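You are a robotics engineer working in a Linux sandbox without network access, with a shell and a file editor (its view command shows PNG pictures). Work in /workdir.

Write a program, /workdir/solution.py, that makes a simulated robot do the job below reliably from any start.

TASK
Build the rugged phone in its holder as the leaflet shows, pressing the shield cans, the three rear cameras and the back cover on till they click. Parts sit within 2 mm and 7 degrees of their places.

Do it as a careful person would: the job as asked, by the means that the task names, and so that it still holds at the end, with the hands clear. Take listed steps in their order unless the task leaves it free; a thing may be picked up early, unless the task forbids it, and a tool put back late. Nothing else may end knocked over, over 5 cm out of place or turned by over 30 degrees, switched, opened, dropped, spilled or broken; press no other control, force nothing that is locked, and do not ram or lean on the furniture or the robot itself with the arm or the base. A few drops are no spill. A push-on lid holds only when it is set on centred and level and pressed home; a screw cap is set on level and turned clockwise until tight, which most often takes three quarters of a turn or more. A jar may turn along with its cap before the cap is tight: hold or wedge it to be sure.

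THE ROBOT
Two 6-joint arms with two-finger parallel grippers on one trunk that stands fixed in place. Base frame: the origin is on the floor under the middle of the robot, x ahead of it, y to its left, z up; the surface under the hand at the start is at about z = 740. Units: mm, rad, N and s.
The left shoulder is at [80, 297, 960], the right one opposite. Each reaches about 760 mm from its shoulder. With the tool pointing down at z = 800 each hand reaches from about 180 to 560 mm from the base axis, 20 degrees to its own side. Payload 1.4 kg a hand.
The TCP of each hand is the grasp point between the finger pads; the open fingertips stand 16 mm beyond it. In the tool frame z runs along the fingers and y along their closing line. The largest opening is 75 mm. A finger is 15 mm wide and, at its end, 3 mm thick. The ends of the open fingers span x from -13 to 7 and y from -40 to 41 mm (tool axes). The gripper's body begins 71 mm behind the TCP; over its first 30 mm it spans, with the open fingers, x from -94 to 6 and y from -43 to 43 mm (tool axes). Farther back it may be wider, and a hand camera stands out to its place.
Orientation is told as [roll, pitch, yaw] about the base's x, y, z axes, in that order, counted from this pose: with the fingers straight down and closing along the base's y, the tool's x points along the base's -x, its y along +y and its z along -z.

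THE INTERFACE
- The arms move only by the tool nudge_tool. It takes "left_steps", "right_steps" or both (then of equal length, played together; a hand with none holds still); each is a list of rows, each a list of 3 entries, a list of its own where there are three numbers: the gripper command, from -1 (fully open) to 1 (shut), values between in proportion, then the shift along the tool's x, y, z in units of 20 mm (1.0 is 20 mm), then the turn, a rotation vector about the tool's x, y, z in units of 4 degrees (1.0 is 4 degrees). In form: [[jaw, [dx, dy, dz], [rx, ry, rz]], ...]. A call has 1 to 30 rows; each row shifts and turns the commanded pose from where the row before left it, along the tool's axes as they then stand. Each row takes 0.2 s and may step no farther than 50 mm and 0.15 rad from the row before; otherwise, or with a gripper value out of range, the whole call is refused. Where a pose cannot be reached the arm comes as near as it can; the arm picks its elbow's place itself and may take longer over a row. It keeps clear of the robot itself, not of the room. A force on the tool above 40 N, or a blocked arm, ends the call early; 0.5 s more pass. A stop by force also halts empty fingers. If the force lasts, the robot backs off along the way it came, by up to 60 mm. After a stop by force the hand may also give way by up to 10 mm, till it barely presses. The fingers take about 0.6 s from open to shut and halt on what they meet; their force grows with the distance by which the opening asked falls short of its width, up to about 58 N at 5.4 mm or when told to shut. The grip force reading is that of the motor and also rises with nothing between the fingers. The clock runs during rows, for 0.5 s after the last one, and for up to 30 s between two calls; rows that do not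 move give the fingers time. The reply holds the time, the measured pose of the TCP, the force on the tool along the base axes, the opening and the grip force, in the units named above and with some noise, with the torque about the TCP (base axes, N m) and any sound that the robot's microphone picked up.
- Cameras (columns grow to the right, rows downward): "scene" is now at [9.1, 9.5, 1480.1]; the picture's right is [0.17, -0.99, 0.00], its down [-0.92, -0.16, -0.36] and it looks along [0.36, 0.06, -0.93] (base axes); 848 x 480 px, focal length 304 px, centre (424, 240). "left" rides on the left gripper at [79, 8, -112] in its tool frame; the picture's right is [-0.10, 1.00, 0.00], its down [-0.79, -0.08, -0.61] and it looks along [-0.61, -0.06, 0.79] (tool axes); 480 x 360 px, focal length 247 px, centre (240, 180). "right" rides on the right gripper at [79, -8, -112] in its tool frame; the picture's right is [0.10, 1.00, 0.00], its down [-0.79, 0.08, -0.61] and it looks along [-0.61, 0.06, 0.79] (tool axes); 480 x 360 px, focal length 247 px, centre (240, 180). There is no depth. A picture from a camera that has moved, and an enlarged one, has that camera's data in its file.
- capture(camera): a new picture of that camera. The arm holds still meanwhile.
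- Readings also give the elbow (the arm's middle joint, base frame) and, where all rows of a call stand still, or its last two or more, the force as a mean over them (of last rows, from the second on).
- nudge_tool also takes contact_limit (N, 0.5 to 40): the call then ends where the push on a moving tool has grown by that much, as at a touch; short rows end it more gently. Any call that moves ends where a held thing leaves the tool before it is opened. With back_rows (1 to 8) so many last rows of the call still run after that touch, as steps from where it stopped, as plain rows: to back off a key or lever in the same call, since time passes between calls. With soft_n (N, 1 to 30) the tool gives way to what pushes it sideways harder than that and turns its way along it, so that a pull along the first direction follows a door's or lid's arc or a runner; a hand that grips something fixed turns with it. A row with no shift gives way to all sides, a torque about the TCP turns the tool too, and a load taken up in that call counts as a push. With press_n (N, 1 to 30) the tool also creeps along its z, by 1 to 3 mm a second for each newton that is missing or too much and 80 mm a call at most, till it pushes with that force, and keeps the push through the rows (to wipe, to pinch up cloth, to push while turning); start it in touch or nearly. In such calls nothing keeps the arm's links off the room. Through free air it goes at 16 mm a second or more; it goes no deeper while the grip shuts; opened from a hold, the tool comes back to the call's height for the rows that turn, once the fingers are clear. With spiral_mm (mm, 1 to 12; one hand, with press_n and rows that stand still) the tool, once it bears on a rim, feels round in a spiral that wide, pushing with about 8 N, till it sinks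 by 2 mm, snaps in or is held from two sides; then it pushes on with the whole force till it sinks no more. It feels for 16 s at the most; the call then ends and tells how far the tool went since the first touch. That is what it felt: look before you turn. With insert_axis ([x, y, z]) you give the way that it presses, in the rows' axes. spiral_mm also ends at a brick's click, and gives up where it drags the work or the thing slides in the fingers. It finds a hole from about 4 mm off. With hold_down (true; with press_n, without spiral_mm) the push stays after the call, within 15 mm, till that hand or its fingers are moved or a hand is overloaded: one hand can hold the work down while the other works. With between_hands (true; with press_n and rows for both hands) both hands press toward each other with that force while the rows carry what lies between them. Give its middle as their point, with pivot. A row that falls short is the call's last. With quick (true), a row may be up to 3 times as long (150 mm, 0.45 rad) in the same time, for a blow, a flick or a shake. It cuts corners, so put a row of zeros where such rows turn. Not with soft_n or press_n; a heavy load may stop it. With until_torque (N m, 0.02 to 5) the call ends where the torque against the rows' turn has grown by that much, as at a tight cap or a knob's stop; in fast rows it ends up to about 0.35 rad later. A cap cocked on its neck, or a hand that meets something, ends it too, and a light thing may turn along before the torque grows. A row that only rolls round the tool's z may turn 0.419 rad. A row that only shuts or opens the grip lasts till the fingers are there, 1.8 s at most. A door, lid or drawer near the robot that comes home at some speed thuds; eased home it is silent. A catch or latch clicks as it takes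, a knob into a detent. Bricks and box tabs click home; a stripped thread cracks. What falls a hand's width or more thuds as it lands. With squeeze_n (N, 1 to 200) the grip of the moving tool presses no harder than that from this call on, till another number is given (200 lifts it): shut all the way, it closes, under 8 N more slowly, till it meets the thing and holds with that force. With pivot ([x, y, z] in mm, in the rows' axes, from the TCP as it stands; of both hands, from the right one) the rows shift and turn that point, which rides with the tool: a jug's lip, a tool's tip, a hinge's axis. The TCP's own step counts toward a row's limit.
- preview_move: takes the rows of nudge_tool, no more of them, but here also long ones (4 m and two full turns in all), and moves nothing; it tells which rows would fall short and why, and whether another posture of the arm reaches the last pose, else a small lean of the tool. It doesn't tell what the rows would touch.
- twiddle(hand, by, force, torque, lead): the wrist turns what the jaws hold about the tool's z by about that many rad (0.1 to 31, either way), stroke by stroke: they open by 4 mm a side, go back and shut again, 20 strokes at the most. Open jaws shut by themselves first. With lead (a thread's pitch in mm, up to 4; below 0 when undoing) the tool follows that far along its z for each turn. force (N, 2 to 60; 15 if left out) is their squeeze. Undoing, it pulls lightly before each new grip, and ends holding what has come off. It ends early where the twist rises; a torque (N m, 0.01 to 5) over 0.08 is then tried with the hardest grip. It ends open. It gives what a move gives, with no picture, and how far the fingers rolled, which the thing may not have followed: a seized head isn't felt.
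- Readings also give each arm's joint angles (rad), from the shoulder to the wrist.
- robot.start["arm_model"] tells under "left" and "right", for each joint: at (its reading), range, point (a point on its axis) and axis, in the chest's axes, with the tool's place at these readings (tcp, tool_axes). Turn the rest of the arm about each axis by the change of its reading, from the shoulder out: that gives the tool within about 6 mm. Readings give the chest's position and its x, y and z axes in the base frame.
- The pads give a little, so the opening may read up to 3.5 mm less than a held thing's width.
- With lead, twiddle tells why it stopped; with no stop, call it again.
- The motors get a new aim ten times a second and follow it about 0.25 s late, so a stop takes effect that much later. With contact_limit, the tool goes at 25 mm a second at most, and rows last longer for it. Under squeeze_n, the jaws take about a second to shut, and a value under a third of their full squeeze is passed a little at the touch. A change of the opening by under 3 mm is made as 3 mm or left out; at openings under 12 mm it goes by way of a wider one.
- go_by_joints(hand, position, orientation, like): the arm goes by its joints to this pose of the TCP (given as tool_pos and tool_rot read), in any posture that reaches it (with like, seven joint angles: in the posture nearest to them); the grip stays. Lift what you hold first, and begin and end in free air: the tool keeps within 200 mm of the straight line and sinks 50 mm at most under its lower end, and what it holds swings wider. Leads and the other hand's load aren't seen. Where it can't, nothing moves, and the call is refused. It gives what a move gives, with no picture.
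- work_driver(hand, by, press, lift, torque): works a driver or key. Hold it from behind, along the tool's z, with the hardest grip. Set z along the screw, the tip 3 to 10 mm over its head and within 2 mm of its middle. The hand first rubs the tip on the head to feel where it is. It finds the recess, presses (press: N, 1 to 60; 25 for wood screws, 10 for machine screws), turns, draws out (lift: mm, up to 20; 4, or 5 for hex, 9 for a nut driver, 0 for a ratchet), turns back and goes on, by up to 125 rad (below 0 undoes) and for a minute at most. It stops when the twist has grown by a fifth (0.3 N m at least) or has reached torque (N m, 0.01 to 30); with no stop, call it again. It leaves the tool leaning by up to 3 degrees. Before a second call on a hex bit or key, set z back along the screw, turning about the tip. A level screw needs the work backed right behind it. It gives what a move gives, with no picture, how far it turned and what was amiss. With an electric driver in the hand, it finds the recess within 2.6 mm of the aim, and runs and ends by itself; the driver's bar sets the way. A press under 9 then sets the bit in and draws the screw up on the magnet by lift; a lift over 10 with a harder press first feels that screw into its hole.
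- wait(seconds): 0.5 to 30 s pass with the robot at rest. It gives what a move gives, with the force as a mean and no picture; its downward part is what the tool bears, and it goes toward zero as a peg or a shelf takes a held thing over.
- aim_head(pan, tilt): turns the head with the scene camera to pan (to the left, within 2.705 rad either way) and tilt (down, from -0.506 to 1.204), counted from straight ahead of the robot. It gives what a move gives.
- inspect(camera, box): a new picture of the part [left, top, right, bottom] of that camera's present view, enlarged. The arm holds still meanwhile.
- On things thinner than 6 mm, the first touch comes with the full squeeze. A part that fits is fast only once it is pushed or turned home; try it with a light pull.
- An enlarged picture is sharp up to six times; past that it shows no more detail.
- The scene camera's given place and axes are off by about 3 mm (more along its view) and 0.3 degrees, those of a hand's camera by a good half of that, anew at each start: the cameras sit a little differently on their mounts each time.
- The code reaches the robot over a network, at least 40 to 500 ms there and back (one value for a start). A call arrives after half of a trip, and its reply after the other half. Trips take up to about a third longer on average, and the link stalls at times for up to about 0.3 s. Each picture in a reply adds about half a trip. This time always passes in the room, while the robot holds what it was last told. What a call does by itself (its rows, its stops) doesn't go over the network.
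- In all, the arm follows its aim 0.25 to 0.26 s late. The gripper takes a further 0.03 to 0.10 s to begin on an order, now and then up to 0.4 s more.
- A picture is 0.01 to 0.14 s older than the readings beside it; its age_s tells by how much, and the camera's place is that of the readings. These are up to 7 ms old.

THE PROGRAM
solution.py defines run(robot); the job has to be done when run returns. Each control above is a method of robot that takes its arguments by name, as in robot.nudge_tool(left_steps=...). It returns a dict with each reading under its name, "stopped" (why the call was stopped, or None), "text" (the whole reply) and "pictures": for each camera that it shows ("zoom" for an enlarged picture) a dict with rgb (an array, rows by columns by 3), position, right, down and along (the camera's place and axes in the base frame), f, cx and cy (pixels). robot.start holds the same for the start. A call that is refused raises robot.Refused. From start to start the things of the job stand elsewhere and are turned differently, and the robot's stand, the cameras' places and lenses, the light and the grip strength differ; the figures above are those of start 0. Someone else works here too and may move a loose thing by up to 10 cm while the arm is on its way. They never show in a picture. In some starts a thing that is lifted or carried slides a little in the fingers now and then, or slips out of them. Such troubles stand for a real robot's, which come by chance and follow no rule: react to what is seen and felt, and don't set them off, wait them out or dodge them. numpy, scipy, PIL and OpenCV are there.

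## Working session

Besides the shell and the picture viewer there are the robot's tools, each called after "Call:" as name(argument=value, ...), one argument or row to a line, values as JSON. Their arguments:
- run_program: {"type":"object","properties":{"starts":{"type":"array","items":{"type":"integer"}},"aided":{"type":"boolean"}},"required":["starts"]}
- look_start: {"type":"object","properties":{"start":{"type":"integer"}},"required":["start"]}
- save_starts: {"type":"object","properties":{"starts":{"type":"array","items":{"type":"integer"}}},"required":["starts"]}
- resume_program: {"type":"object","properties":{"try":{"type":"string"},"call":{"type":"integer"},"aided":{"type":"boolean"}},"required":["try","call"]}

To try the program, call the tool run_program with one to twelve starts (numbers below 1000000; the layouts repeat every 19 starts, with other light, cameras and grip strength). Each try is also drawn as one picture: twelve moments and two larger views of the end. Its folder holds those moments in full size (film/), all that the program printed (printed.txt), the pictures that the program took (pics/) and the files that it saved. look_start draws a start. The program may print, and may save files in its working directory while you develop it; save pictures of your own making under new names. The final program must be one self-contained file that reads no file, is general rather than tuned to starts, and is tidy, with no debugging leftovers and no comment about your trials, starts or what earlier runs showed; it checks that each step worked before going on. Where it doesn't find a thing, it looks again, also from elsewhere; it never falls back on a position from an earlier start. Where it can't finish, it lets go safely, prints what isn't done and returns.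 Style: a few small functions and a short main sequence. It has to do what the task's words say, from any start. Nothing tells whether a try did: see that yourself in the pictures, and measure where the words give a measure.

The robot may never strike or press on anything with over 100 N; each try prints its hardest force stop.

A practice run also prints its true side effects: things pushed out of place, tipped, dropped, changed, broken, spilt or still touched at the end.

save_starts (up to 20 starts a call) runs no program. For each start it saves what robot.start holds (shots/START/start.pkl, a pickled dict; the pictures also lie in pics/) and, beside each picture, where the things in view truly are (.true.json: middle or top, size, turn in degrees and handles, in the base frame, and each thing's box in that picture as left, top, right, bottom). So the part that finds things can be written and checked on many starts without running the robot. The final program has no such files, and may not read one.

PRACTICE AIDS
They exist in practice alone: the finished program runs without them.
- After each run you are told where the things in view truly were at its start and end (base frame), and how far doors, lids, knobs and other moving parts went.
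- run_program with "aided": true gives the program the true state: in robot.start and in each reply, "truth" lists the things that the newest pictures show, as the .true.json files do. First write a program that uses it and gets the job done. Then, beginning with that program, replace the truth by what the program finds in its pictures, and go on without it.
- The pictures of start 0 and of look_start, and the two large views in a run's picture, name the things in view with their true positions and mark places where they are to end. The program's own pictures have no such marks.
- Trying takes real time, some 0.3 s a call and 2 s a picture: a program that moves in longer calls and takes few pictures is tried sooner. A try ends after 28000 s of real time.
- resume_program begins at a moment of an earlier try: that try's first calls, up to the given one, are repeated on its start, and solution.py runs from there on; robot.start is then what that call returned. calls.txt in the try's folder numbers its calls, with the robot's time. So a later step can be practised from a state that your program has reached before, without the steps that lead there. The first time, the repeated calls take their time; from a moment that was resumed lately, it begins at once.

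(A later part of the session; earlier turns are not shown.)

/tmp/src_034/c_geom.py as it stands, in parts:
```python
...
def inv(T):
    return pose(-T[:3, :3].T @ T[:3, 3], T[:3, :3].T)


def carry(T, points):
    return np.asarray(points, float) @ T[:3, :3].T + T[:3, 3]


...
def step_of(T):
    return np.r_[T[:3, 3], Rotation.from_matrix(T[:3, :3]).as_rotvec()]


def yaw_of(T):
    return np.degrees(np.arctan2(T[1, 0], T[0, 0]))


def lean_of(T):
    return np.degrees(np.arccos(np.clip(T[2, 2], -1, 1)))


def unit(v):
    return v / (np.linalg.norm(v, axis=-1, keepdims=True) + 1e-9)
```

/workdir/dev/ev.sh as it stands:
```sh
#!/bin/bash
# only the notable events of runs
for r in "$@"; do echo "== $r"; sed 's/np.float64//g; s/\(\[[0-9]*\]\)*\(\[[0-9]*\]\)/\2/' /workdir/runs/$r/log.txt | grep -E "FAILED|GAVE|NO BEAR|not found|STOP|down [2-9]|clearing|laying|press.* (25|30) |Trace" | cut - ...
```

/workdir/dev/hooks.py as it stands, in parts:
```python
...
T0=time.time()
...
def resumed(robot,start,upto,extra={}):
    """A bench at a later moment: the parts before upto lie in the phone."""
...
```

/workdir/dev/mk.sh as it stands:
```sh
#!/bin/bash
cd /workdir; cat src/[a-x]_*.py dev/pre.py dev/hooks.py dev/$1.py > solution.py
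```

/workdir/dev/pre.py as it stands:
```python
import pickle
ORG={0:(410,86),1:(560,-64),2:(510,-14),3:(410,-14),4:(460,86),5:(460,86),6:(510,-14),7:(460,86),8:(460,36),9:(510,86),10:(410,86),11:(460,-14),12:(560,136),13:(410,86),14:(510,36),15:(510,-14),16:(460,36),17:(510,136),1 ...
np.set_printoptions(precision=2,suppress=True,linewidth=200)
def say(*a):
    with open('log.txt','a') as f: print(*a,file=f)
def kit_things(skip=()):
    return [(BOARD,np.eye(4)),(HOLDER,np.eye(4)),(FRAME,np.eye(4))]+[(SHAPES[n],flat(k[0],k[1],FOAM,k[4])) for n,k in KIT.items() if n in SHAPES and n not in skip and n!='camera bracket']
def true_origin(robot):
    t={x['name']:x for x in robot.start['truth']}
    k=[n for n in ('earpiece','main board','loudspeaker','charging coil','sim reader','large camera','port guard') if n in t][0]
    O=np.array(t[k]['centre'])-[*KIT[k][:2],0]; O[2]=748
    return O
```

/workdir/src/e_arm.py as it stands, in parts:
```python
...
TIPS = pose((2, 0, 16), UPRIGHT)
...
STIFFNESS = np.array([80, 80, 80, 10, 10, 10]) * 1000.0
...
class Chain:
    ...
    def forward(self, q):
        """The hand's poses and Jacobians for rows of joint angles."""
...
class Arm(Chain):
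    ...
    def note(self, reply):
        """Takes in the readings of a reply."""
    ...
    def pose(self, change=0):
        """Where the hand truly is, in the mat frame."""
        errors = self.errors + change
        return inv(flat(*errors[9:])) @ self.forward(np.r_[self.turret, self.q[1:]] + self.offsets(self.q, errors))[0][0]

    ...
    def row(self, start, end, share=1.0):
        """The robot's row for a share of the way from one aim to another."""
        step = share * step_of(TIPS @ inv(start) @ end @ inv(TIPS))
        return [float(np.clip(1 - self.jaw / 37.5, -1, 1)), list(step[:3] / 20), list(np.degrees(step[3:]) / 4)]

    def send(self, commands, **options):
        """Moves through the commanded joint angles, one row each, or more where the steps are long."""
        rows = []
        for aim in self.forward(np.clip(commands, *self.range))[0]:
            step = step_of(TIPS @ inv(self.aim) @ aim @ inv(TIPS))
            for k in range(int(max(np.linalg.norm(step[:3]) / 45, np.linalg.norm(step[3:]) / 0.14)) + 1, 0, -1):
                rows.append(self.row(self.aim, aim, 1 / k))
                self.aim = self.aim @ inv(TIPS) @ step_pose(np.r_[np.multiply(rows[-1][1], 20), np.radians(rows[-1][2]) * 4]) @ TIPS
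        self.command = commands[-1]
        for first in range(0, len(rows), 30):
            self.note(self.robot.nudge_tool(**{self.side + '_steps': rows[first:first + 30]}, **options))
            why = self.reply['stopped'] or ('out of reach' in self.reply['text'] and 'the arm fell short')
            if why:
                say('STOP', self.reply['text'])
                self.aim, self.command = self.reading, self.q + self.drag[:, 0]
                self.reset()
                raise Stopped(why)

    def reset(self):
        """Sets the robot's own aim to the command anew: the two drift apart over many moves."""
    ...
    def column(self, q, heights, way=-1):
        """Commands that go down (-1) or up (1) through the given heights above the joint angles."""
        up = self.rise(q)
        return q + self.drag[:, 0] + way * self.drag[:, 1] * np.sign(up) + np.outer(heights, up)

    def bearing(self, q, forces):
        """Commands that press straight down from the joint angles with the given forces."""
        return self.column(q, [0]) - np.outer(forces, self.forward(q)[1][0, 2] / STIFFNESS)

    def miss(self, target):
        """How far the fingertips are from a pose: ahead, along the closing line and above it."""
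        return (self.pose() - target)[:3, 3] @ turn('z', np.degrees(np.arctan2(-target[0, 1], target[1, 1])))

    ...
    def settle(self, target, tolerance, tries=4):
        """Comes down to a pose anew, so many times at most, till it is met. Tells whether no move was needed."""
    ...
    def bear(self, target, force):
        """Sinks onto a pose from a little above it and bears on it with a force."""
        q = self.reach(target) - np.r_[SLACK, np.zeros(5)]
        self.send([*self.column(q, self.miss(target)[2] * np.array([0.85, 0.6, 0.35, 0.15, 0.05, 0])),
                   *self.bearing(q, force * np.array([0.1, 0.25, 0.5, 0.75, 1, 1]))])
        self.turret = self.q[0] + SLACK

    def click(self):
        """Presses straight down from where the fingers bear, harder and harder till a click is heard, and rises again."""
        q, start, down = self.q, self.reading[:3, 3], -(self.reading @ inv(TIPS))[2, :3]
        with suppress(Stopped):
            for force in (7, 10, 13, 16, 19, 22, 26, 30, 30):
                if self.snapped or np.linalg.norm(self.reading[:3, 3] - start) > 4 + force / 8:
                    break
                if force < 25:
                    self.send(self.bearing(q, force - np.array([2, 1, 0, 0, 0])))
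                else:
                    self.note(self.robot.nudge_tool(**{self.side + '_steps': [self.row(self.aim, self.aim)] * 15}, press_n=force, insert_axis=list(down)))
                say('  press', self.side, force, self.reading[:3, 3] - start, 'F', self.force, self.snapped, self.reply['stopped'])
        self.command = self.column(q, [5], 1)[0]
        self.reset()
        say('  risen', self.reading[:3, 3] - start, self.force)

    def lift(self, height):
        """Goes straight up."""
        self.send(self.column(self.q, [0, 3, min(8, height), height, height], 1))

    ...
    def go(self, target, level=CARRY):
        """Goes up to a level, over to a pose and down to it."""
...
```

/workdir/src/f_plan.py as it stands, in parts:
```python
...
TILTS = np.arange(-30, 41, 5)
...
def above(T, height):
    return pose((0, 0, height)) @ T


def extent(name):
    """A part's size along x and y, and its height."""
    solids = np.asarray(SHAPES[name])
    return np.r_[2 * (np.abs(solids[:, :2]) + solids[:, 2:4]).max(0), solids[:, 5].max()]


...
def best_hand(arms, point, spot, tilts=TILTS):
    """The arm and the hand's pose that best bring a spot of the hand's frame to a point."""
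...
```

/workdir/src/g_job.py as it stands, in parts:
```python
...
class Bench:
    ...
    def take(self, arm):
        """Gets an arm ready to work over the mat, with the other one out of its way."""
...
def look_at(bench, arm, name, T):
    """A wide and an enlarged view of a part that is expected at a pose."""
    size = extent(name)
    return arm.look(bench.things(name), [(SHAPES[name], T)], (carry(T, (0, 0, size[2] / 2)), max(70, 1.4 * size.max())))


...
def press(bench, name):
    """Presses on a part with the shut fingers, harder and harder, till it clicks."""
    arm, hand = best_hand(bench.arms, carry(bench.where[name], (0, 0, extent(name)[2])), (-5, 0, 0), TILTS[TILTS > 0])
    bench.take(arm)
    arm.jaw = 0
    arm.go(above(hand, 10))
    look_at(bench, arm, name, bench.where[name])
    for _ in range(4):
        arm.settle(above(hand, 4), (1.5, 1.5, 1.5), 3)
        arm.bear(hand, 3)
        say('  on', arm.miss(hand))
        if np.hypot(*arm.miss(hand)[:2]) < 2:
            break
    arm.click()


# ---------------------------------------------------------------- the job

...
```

```bash
cd /workdir && cat > dev/e21.py <<'EOF'
def true_pose(bench,arm,name):
    e,c=arm.errors.copy(),arm.cov.copy()
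    arm.cov[:6,:6]+=np.eye(6)*0.02**2
    look_at(bench, arm, name, bench.where[name])
    T=arm.pose(); arm.errors,arm.cov=e,c
    return T
def run(robot):
    bench=resumed(robot,20,'camera bracket')
    rec=[]
    for name,side,mode in (('large camera',1,'b'),('large camera',0,'b'),('large camera',1,'p'),('large camera',0,'p')):
        arms=bench.arms
        arm, hand = best_hand([arms[side]], carry(bench.where[name], (0, 0, extent(name)[2])), (-5, 0, 0), TILTS[TILTS > 25])
        say(name,arm.side,mode,yaw_of(hand),lean_of(hand))
        bench.take(arm); arm.jaw=0; arm.snapped=False
        arm.go(above(hand, 10))
        look_at(bench, arm, name, bench.where[name])
        arm.settle(above(hand, 4), (1.5, 1.5, 1.5), 3)
        arm.bear(hand, 3); say('  on', arm.miss(hand))
        q,start=arm.q,arm.reading[:3,3]; T0=true_pose(bench,arm,name); say('  true on',(T0-hand)[:3,3])
        J=arm.forward(q)[1][0,:3]; C=J@np.diag(1/STIFFNESS)@J.T; d=-unit(C[:,2]); say('  C',C[:,2])
        try:
          for force in (7,10,13,16,19,22) if mode=='b' else (6,10,14,18,22,26,30):
            if mode=='b': arm.send(arm.bearing(q, force - np.array([2, 1, 0, 0, 0])))
            else: arm.note(robot.nudge_tool(**{arm.side + '_steps': [arm.row(arm.aim, arm.aim)] * 15}, press_n=force, insert_axis=list(d@(arm.reading@inv(TIPS))[:3,:3])))
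            T=true_pose(bench,arm,name)
            say('  press', force, 'read', arm.reading[:3, 3] - start, 'true', (T-T0)[:3,3], np.degrees(step_of(T@inv(T0))[3:]), 'F', arm.force, 'dq', (arm.q-q)*1000, arm.reply['stopped'])
            rec.append(dict(side=arm.side,mode=mode,force=force,q0=q,q=arm.q,T0=T0,T=T,F=arm.force,cmd=arm.command,J=arm.forward(q)[1][0],text=arm.reply['text']))
            if np.linalg.norm((T-T0)[:3,3])>7: break
        except Stopped as why: say('stopped',why)
        arm.command = arm.column(q, [5], 1)[0]
        arm.reset()
    pickle.dump(rec,open('rec.pkl','wb'))
EOF
dev/mk.sh e21
```

```text
(no output)
```

Call:
resume_program(
  try="039_start20",
  call=714,
)

```text
start 20: the program ran to its end; ended at 1530 s after 147 calls; force stops 0; side effects: none; picture: runs/041_start20/film.png
truly, at the start (base frame, mm): earpiece middle [603.0, 161.0, 759.0], turned 0.0 degrees; selfie camera middle [603.0, 211.0, 759.0], turned -90.0 degrees; headphone socket middle [603.0, 258.0, 759.0], turned -90.0 degrees; loudspeaker middle [603.0, -319.0, 759.0], turned -90.0 degrees; vibration motor middle [603.0, -379.0, 759.0], turned -90.0 degrees; sim reader middle [538.0, -319.0, 759.0], turned 0.0 degrees; antenna strip middle [548.0, -379.0, 759.0], turned -90.0 degrees; antenna strip middle [503.0, -379.0, 759.0], turned -90.0 degrees; main board middle [563.0, 96.0, 758.0], turned -90.0 degrees; camera bracket middle [406.0, 291.0, 749.0], turned 93.0 degrees; charge port board middle [433.0, -319.0, 758.0], turned -90.0 degrees; port guard middle [433.0, -379.0, 759.0], turned -90.0 degrees; flat battery middle [573.0, -232.0, 760.0], turned -90.0 degrees; charging coil middle [438.0, -234.0, 758.0], turned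 -90.0 degrees; long shield can middle [533.0, 161.0, 758.0], turned -90.0 degrees; short shield can middle [533.0, 211.0, 758.0], turned 0.0 degrees
truly, at the end (base frame, mm): earpiece middle [562.0, 10.0, 767.0], turned -90.0 degrees; selfie camera middle [588.0, 10.0, 767.0], turned -90.0 degrees; headphone socket middle [536.0, 11.0, 767.0], turned -90.0 degrees; loudspeaker middle [605.0, -318.0, 759.0], turned -90.0 degrees; vibration motor middle [605.0, -378.0, 759.0], turned -90.0 degrees; sim reader middle [540.0, -318.0, 759.0], turned 0.0 degrees; main board middle [562.0, -16.0, 768.0], turned -90.0 degrees; camera bracket middle [408.0, 293.0, 748.0], turned 95.0 degrees; charge port board middle [435.0, -318.0, 758.0], turned -90.0 degrees; port guard middle [435.0, -378.0, 759.0], turned -90.0 degrees; flat battery middle [575.0, -232.0, 760.0], turned -90.0 degrees; charging coil middle [440.0, -233.0, 758.0], turned -90.0 degrees; long shield can middle [546.0, -26.0, 770.0], turned -90.0 degrees; short shield can middle [576.0, -26.0, 770.0], turned -90.0 degrees; large camera middle [539.0, -9.0, 772.0], turned -90.0 degrees; medium camera middle [563.0, -9.0, 772.0], turned -90.0 degrees
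```

```bash
cd /workdir && grep -v -E "^(left|right|chest)" runs/041_start20/log.txt | cut -c1-200
```

```text
large camera right b 0.0 29.999999999999993
first look right [0.76] [ -0.    -0.     0.    -0.01   0.03   0.05   0.    -0.    -0.   563.74 -68.09 749.03   0.29]
tips right 0.078 [ 0.54  0.92 -1.17]
mount right [ -80. -180.   36.] [ 0.86 -0.22  1.31] [0.81]
    settle 0 [-3.52 -0.64  7.58]
    settle 1 [-0.6  -0.09 -1.04]
  on [-0.89 -0.34 -0.34]
  true on [-0.95  0.46  0.64]
  C [3.73 1.98 5.48]
  press 7 read [-0.96  0.16 -1.22] true [-0.01  0.02 -0.09] [0.09 0.1  0.27] F [ 0.7  1.5 10.1] dq [-0.41 -0.11  4.28 -2.62 -5.86 -4.42] None
  press 10 read [-1.38  0.16 -1.83] true [ 0.01  0.04 -0.21] [0.19 0.1  0.29] F [ 1.7  1.8 13.3] dq [-0.15 -0.02  6.28 -3.74 -6.2  -3.96] None
  press 13 read [-2.15  0.05 -2.86] true [ 0.03  0.04 -0.25] [0.24 0.17 0.31] F [-1.7  0.5 14.6] dq [-0.37  2.96  3.22  0.89 -8.54 -3.1 ] None
  press 16 read [-3.11 -0.27 -3.78] true [ 0.07  0.07 -0.33] [0.25 0.18 0.28] F [-0.7 -0.8 17.5] dq [-0.11  4.23  3.3   3.76 -9.27 -3.68] None
  press 19 read [-4.49 -0.8  -5.21] true [ 0.1   0.08 -0.38] [0.25 0.2  0.25] F [-1.8  0.6 21. ] dq [  0.16   5.06   6.     5.58 -10.03  -3.13] None
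  press 22 read [-6.3  -2.07 -7.05] true [ 0.16  0.11 -0.41] [0.24 0.21 0.16] F [ 1.2  1.1 23.7] dq [ -0.26   6.7    7.99  10.62 -11.02  -3.35] None
large camera left b 0.0 29.999999999999993
first look left [0.62] [  0.01  -0.     0.    -0.     0.03   0.05   0.    -0.     0.   565.48 -61.87 748.53  -0.28]
tips left 0.129 [-2.61 -1.49  2.27]
mount left [-80. 100.  36.] [-1.73 -0.54 -3.3 ] [0.61]
    settle 0 [-3.67 -1.16  8.94]
    settle 1 [-0.46 -0.62 -1.12]
  on [ 1.16 -1.6   1.32]
  true on [ 3.13 -0.1   0.69]
  C [ 3.78 -2.14  5.77]
  press 7 read [-0.63 -0.04 -1.21] true [ 0.03  0.04 -0.21] [-0.09 -0.   -0.11] F [ 1.2 -0.2 10.9] dq [-0.36 -0.86  6.18 -5.   -3.73 -1.96] None
  press 10 read [-1.09 -0.14 -2.04] true [-0.    0.07 -0.23] [-0.1   0.02 -0.11] F [-0.2  0.3 12.1] dq [-0.5   2.7   1.34 -0.34 -6.1  -2.09] None
  press 13 read [-1.72  0.06 -2.95] true [ 0.04  0.13 -0.35] [-0.15 -0.01 -0.14] F [ 0.7 -1.7 15.6] dq [-0.49  2.55  4.72 -1.74 -7.03 -1.62] None
  press 16 read [-3.04  0.79 -4.  ] true [-0.43  0.15 -0.36] [-0.2   0.03 -0.09] F [-2.7  1.7 18.2] dq [ -1.06   5.69   0.29   7.26 -10.07  -3.7 ] None
  press 19 read [-3.83  0.85 -4.93] true [-0.41  0.17 -0.43] [-0.1   0.19 -0.09] F [-2.   1.5 20. ] dq [ -0.34  12.41 -11.1   19.03  -9.87  -3.1 ] None
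  press 22 read [-5.75  2.19 -7.68] true [-0.34  0.23 -0.44] [-0.17  0.25 -0.13] F [-3.   0.5 23.3] dq [ -1.1   13.3   -4.11  19.04 -12.51  -4.53] None
large camera right p 0.0 29.999999999999993
    settle 0 [0.96 1.49 9.76]
    settle 1 [-0.77  0.02 -2.48]
    settle 2 [-0.55  0.05 -1.22]
  on [-0.25 -0.1  -1.18]
  true on [ 0.45 -0.1   0.63]
  C [3.76 1.99 5.51]
  press 6 read [-0.01 -0.1  -0.18] true [-0.19  0.01  0.12] [ 0.71 -1.01 -0.08] F [0.8 1.9 9.1] dq [ -0.3  -27.12  60.4  -56.7   -0.45   0.11] None
  press 10 read [-0.86  0.2  -0.82] true [-0.33 -0.14  0.25] [ 2.83 -4.03  0.06] F [-0.3  0.9 11.6] dq [   0.9   -88.69  203.42 -198.99   -0.65    0.3 ] None
  press 14 read [-1.87  0.67 -2.6 ] true [-0.39 -0.27  0.39] [ 5.23 -8.6  -0.23] F [-0.7  0.  18.1] dq [   5.72 -152.86  373.83 -391.34    9.47    2.02] None
  press 18 read [ 9.52  8.12 -1.1 ] true [10.7  6.4 -1.7] [ 10.95 -17.87  -2.41] F [ 0.4 -0.1  0.1] dq [  12.35 -199.66  584.63 -751.28   35.64   23.65] stopped in row 15 (right hand): the arm was blo
large camera left p 0.0 29.999999999999993
    settle 0 [2.42 1.4  6.78]
    settle 1 [-0.17 -0.47 -2.28]
    settle 2 [-1.82  0.59 -3.04]
  on [-0.   0.6 -1.2]
  true on [0.73 0.13 0.15]
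  C [ 3.69 -2.08  5.65]
  press 6 read [ 0.28 -0.18 -0.44] true [ 0.37  0.   -0.04] [-1.01 -1.54  0.15] F [ 2.  -2.3  8.6] dq [ -0.45 -37.75  84.96 -78.73  -1.21   0.82] None
  press 10 read [ 0.48 -0.51 -1.44] true [ 0.85  0.03 -0.01] [-3.06 -4.81  0.4 ] F [ 1.2 -0.2 11.1] dq [   0.57 -102.81  239.37 -233.87    0.89   -0.53] None
  press 14 read [-0.76 -1.22 -3.34] true [1.07 0.24 0.32] [-5.74 -9.74  0.67] F [-1.4  0.7 16.4] dq [   7.17 -173.    427.17 -443.7    15.35    2.98] None
  press 18 read [10.31 -8.97 -3.01] true [ 9.02 -5.9  -1.78] [-12.73 -18.96   2.12] F [-0.3  0.1  1.9] dq [  11.26 -218.6   653.01 -829.94   34.2    27.12] stopped in row 15 (left hand): the arm was b
```

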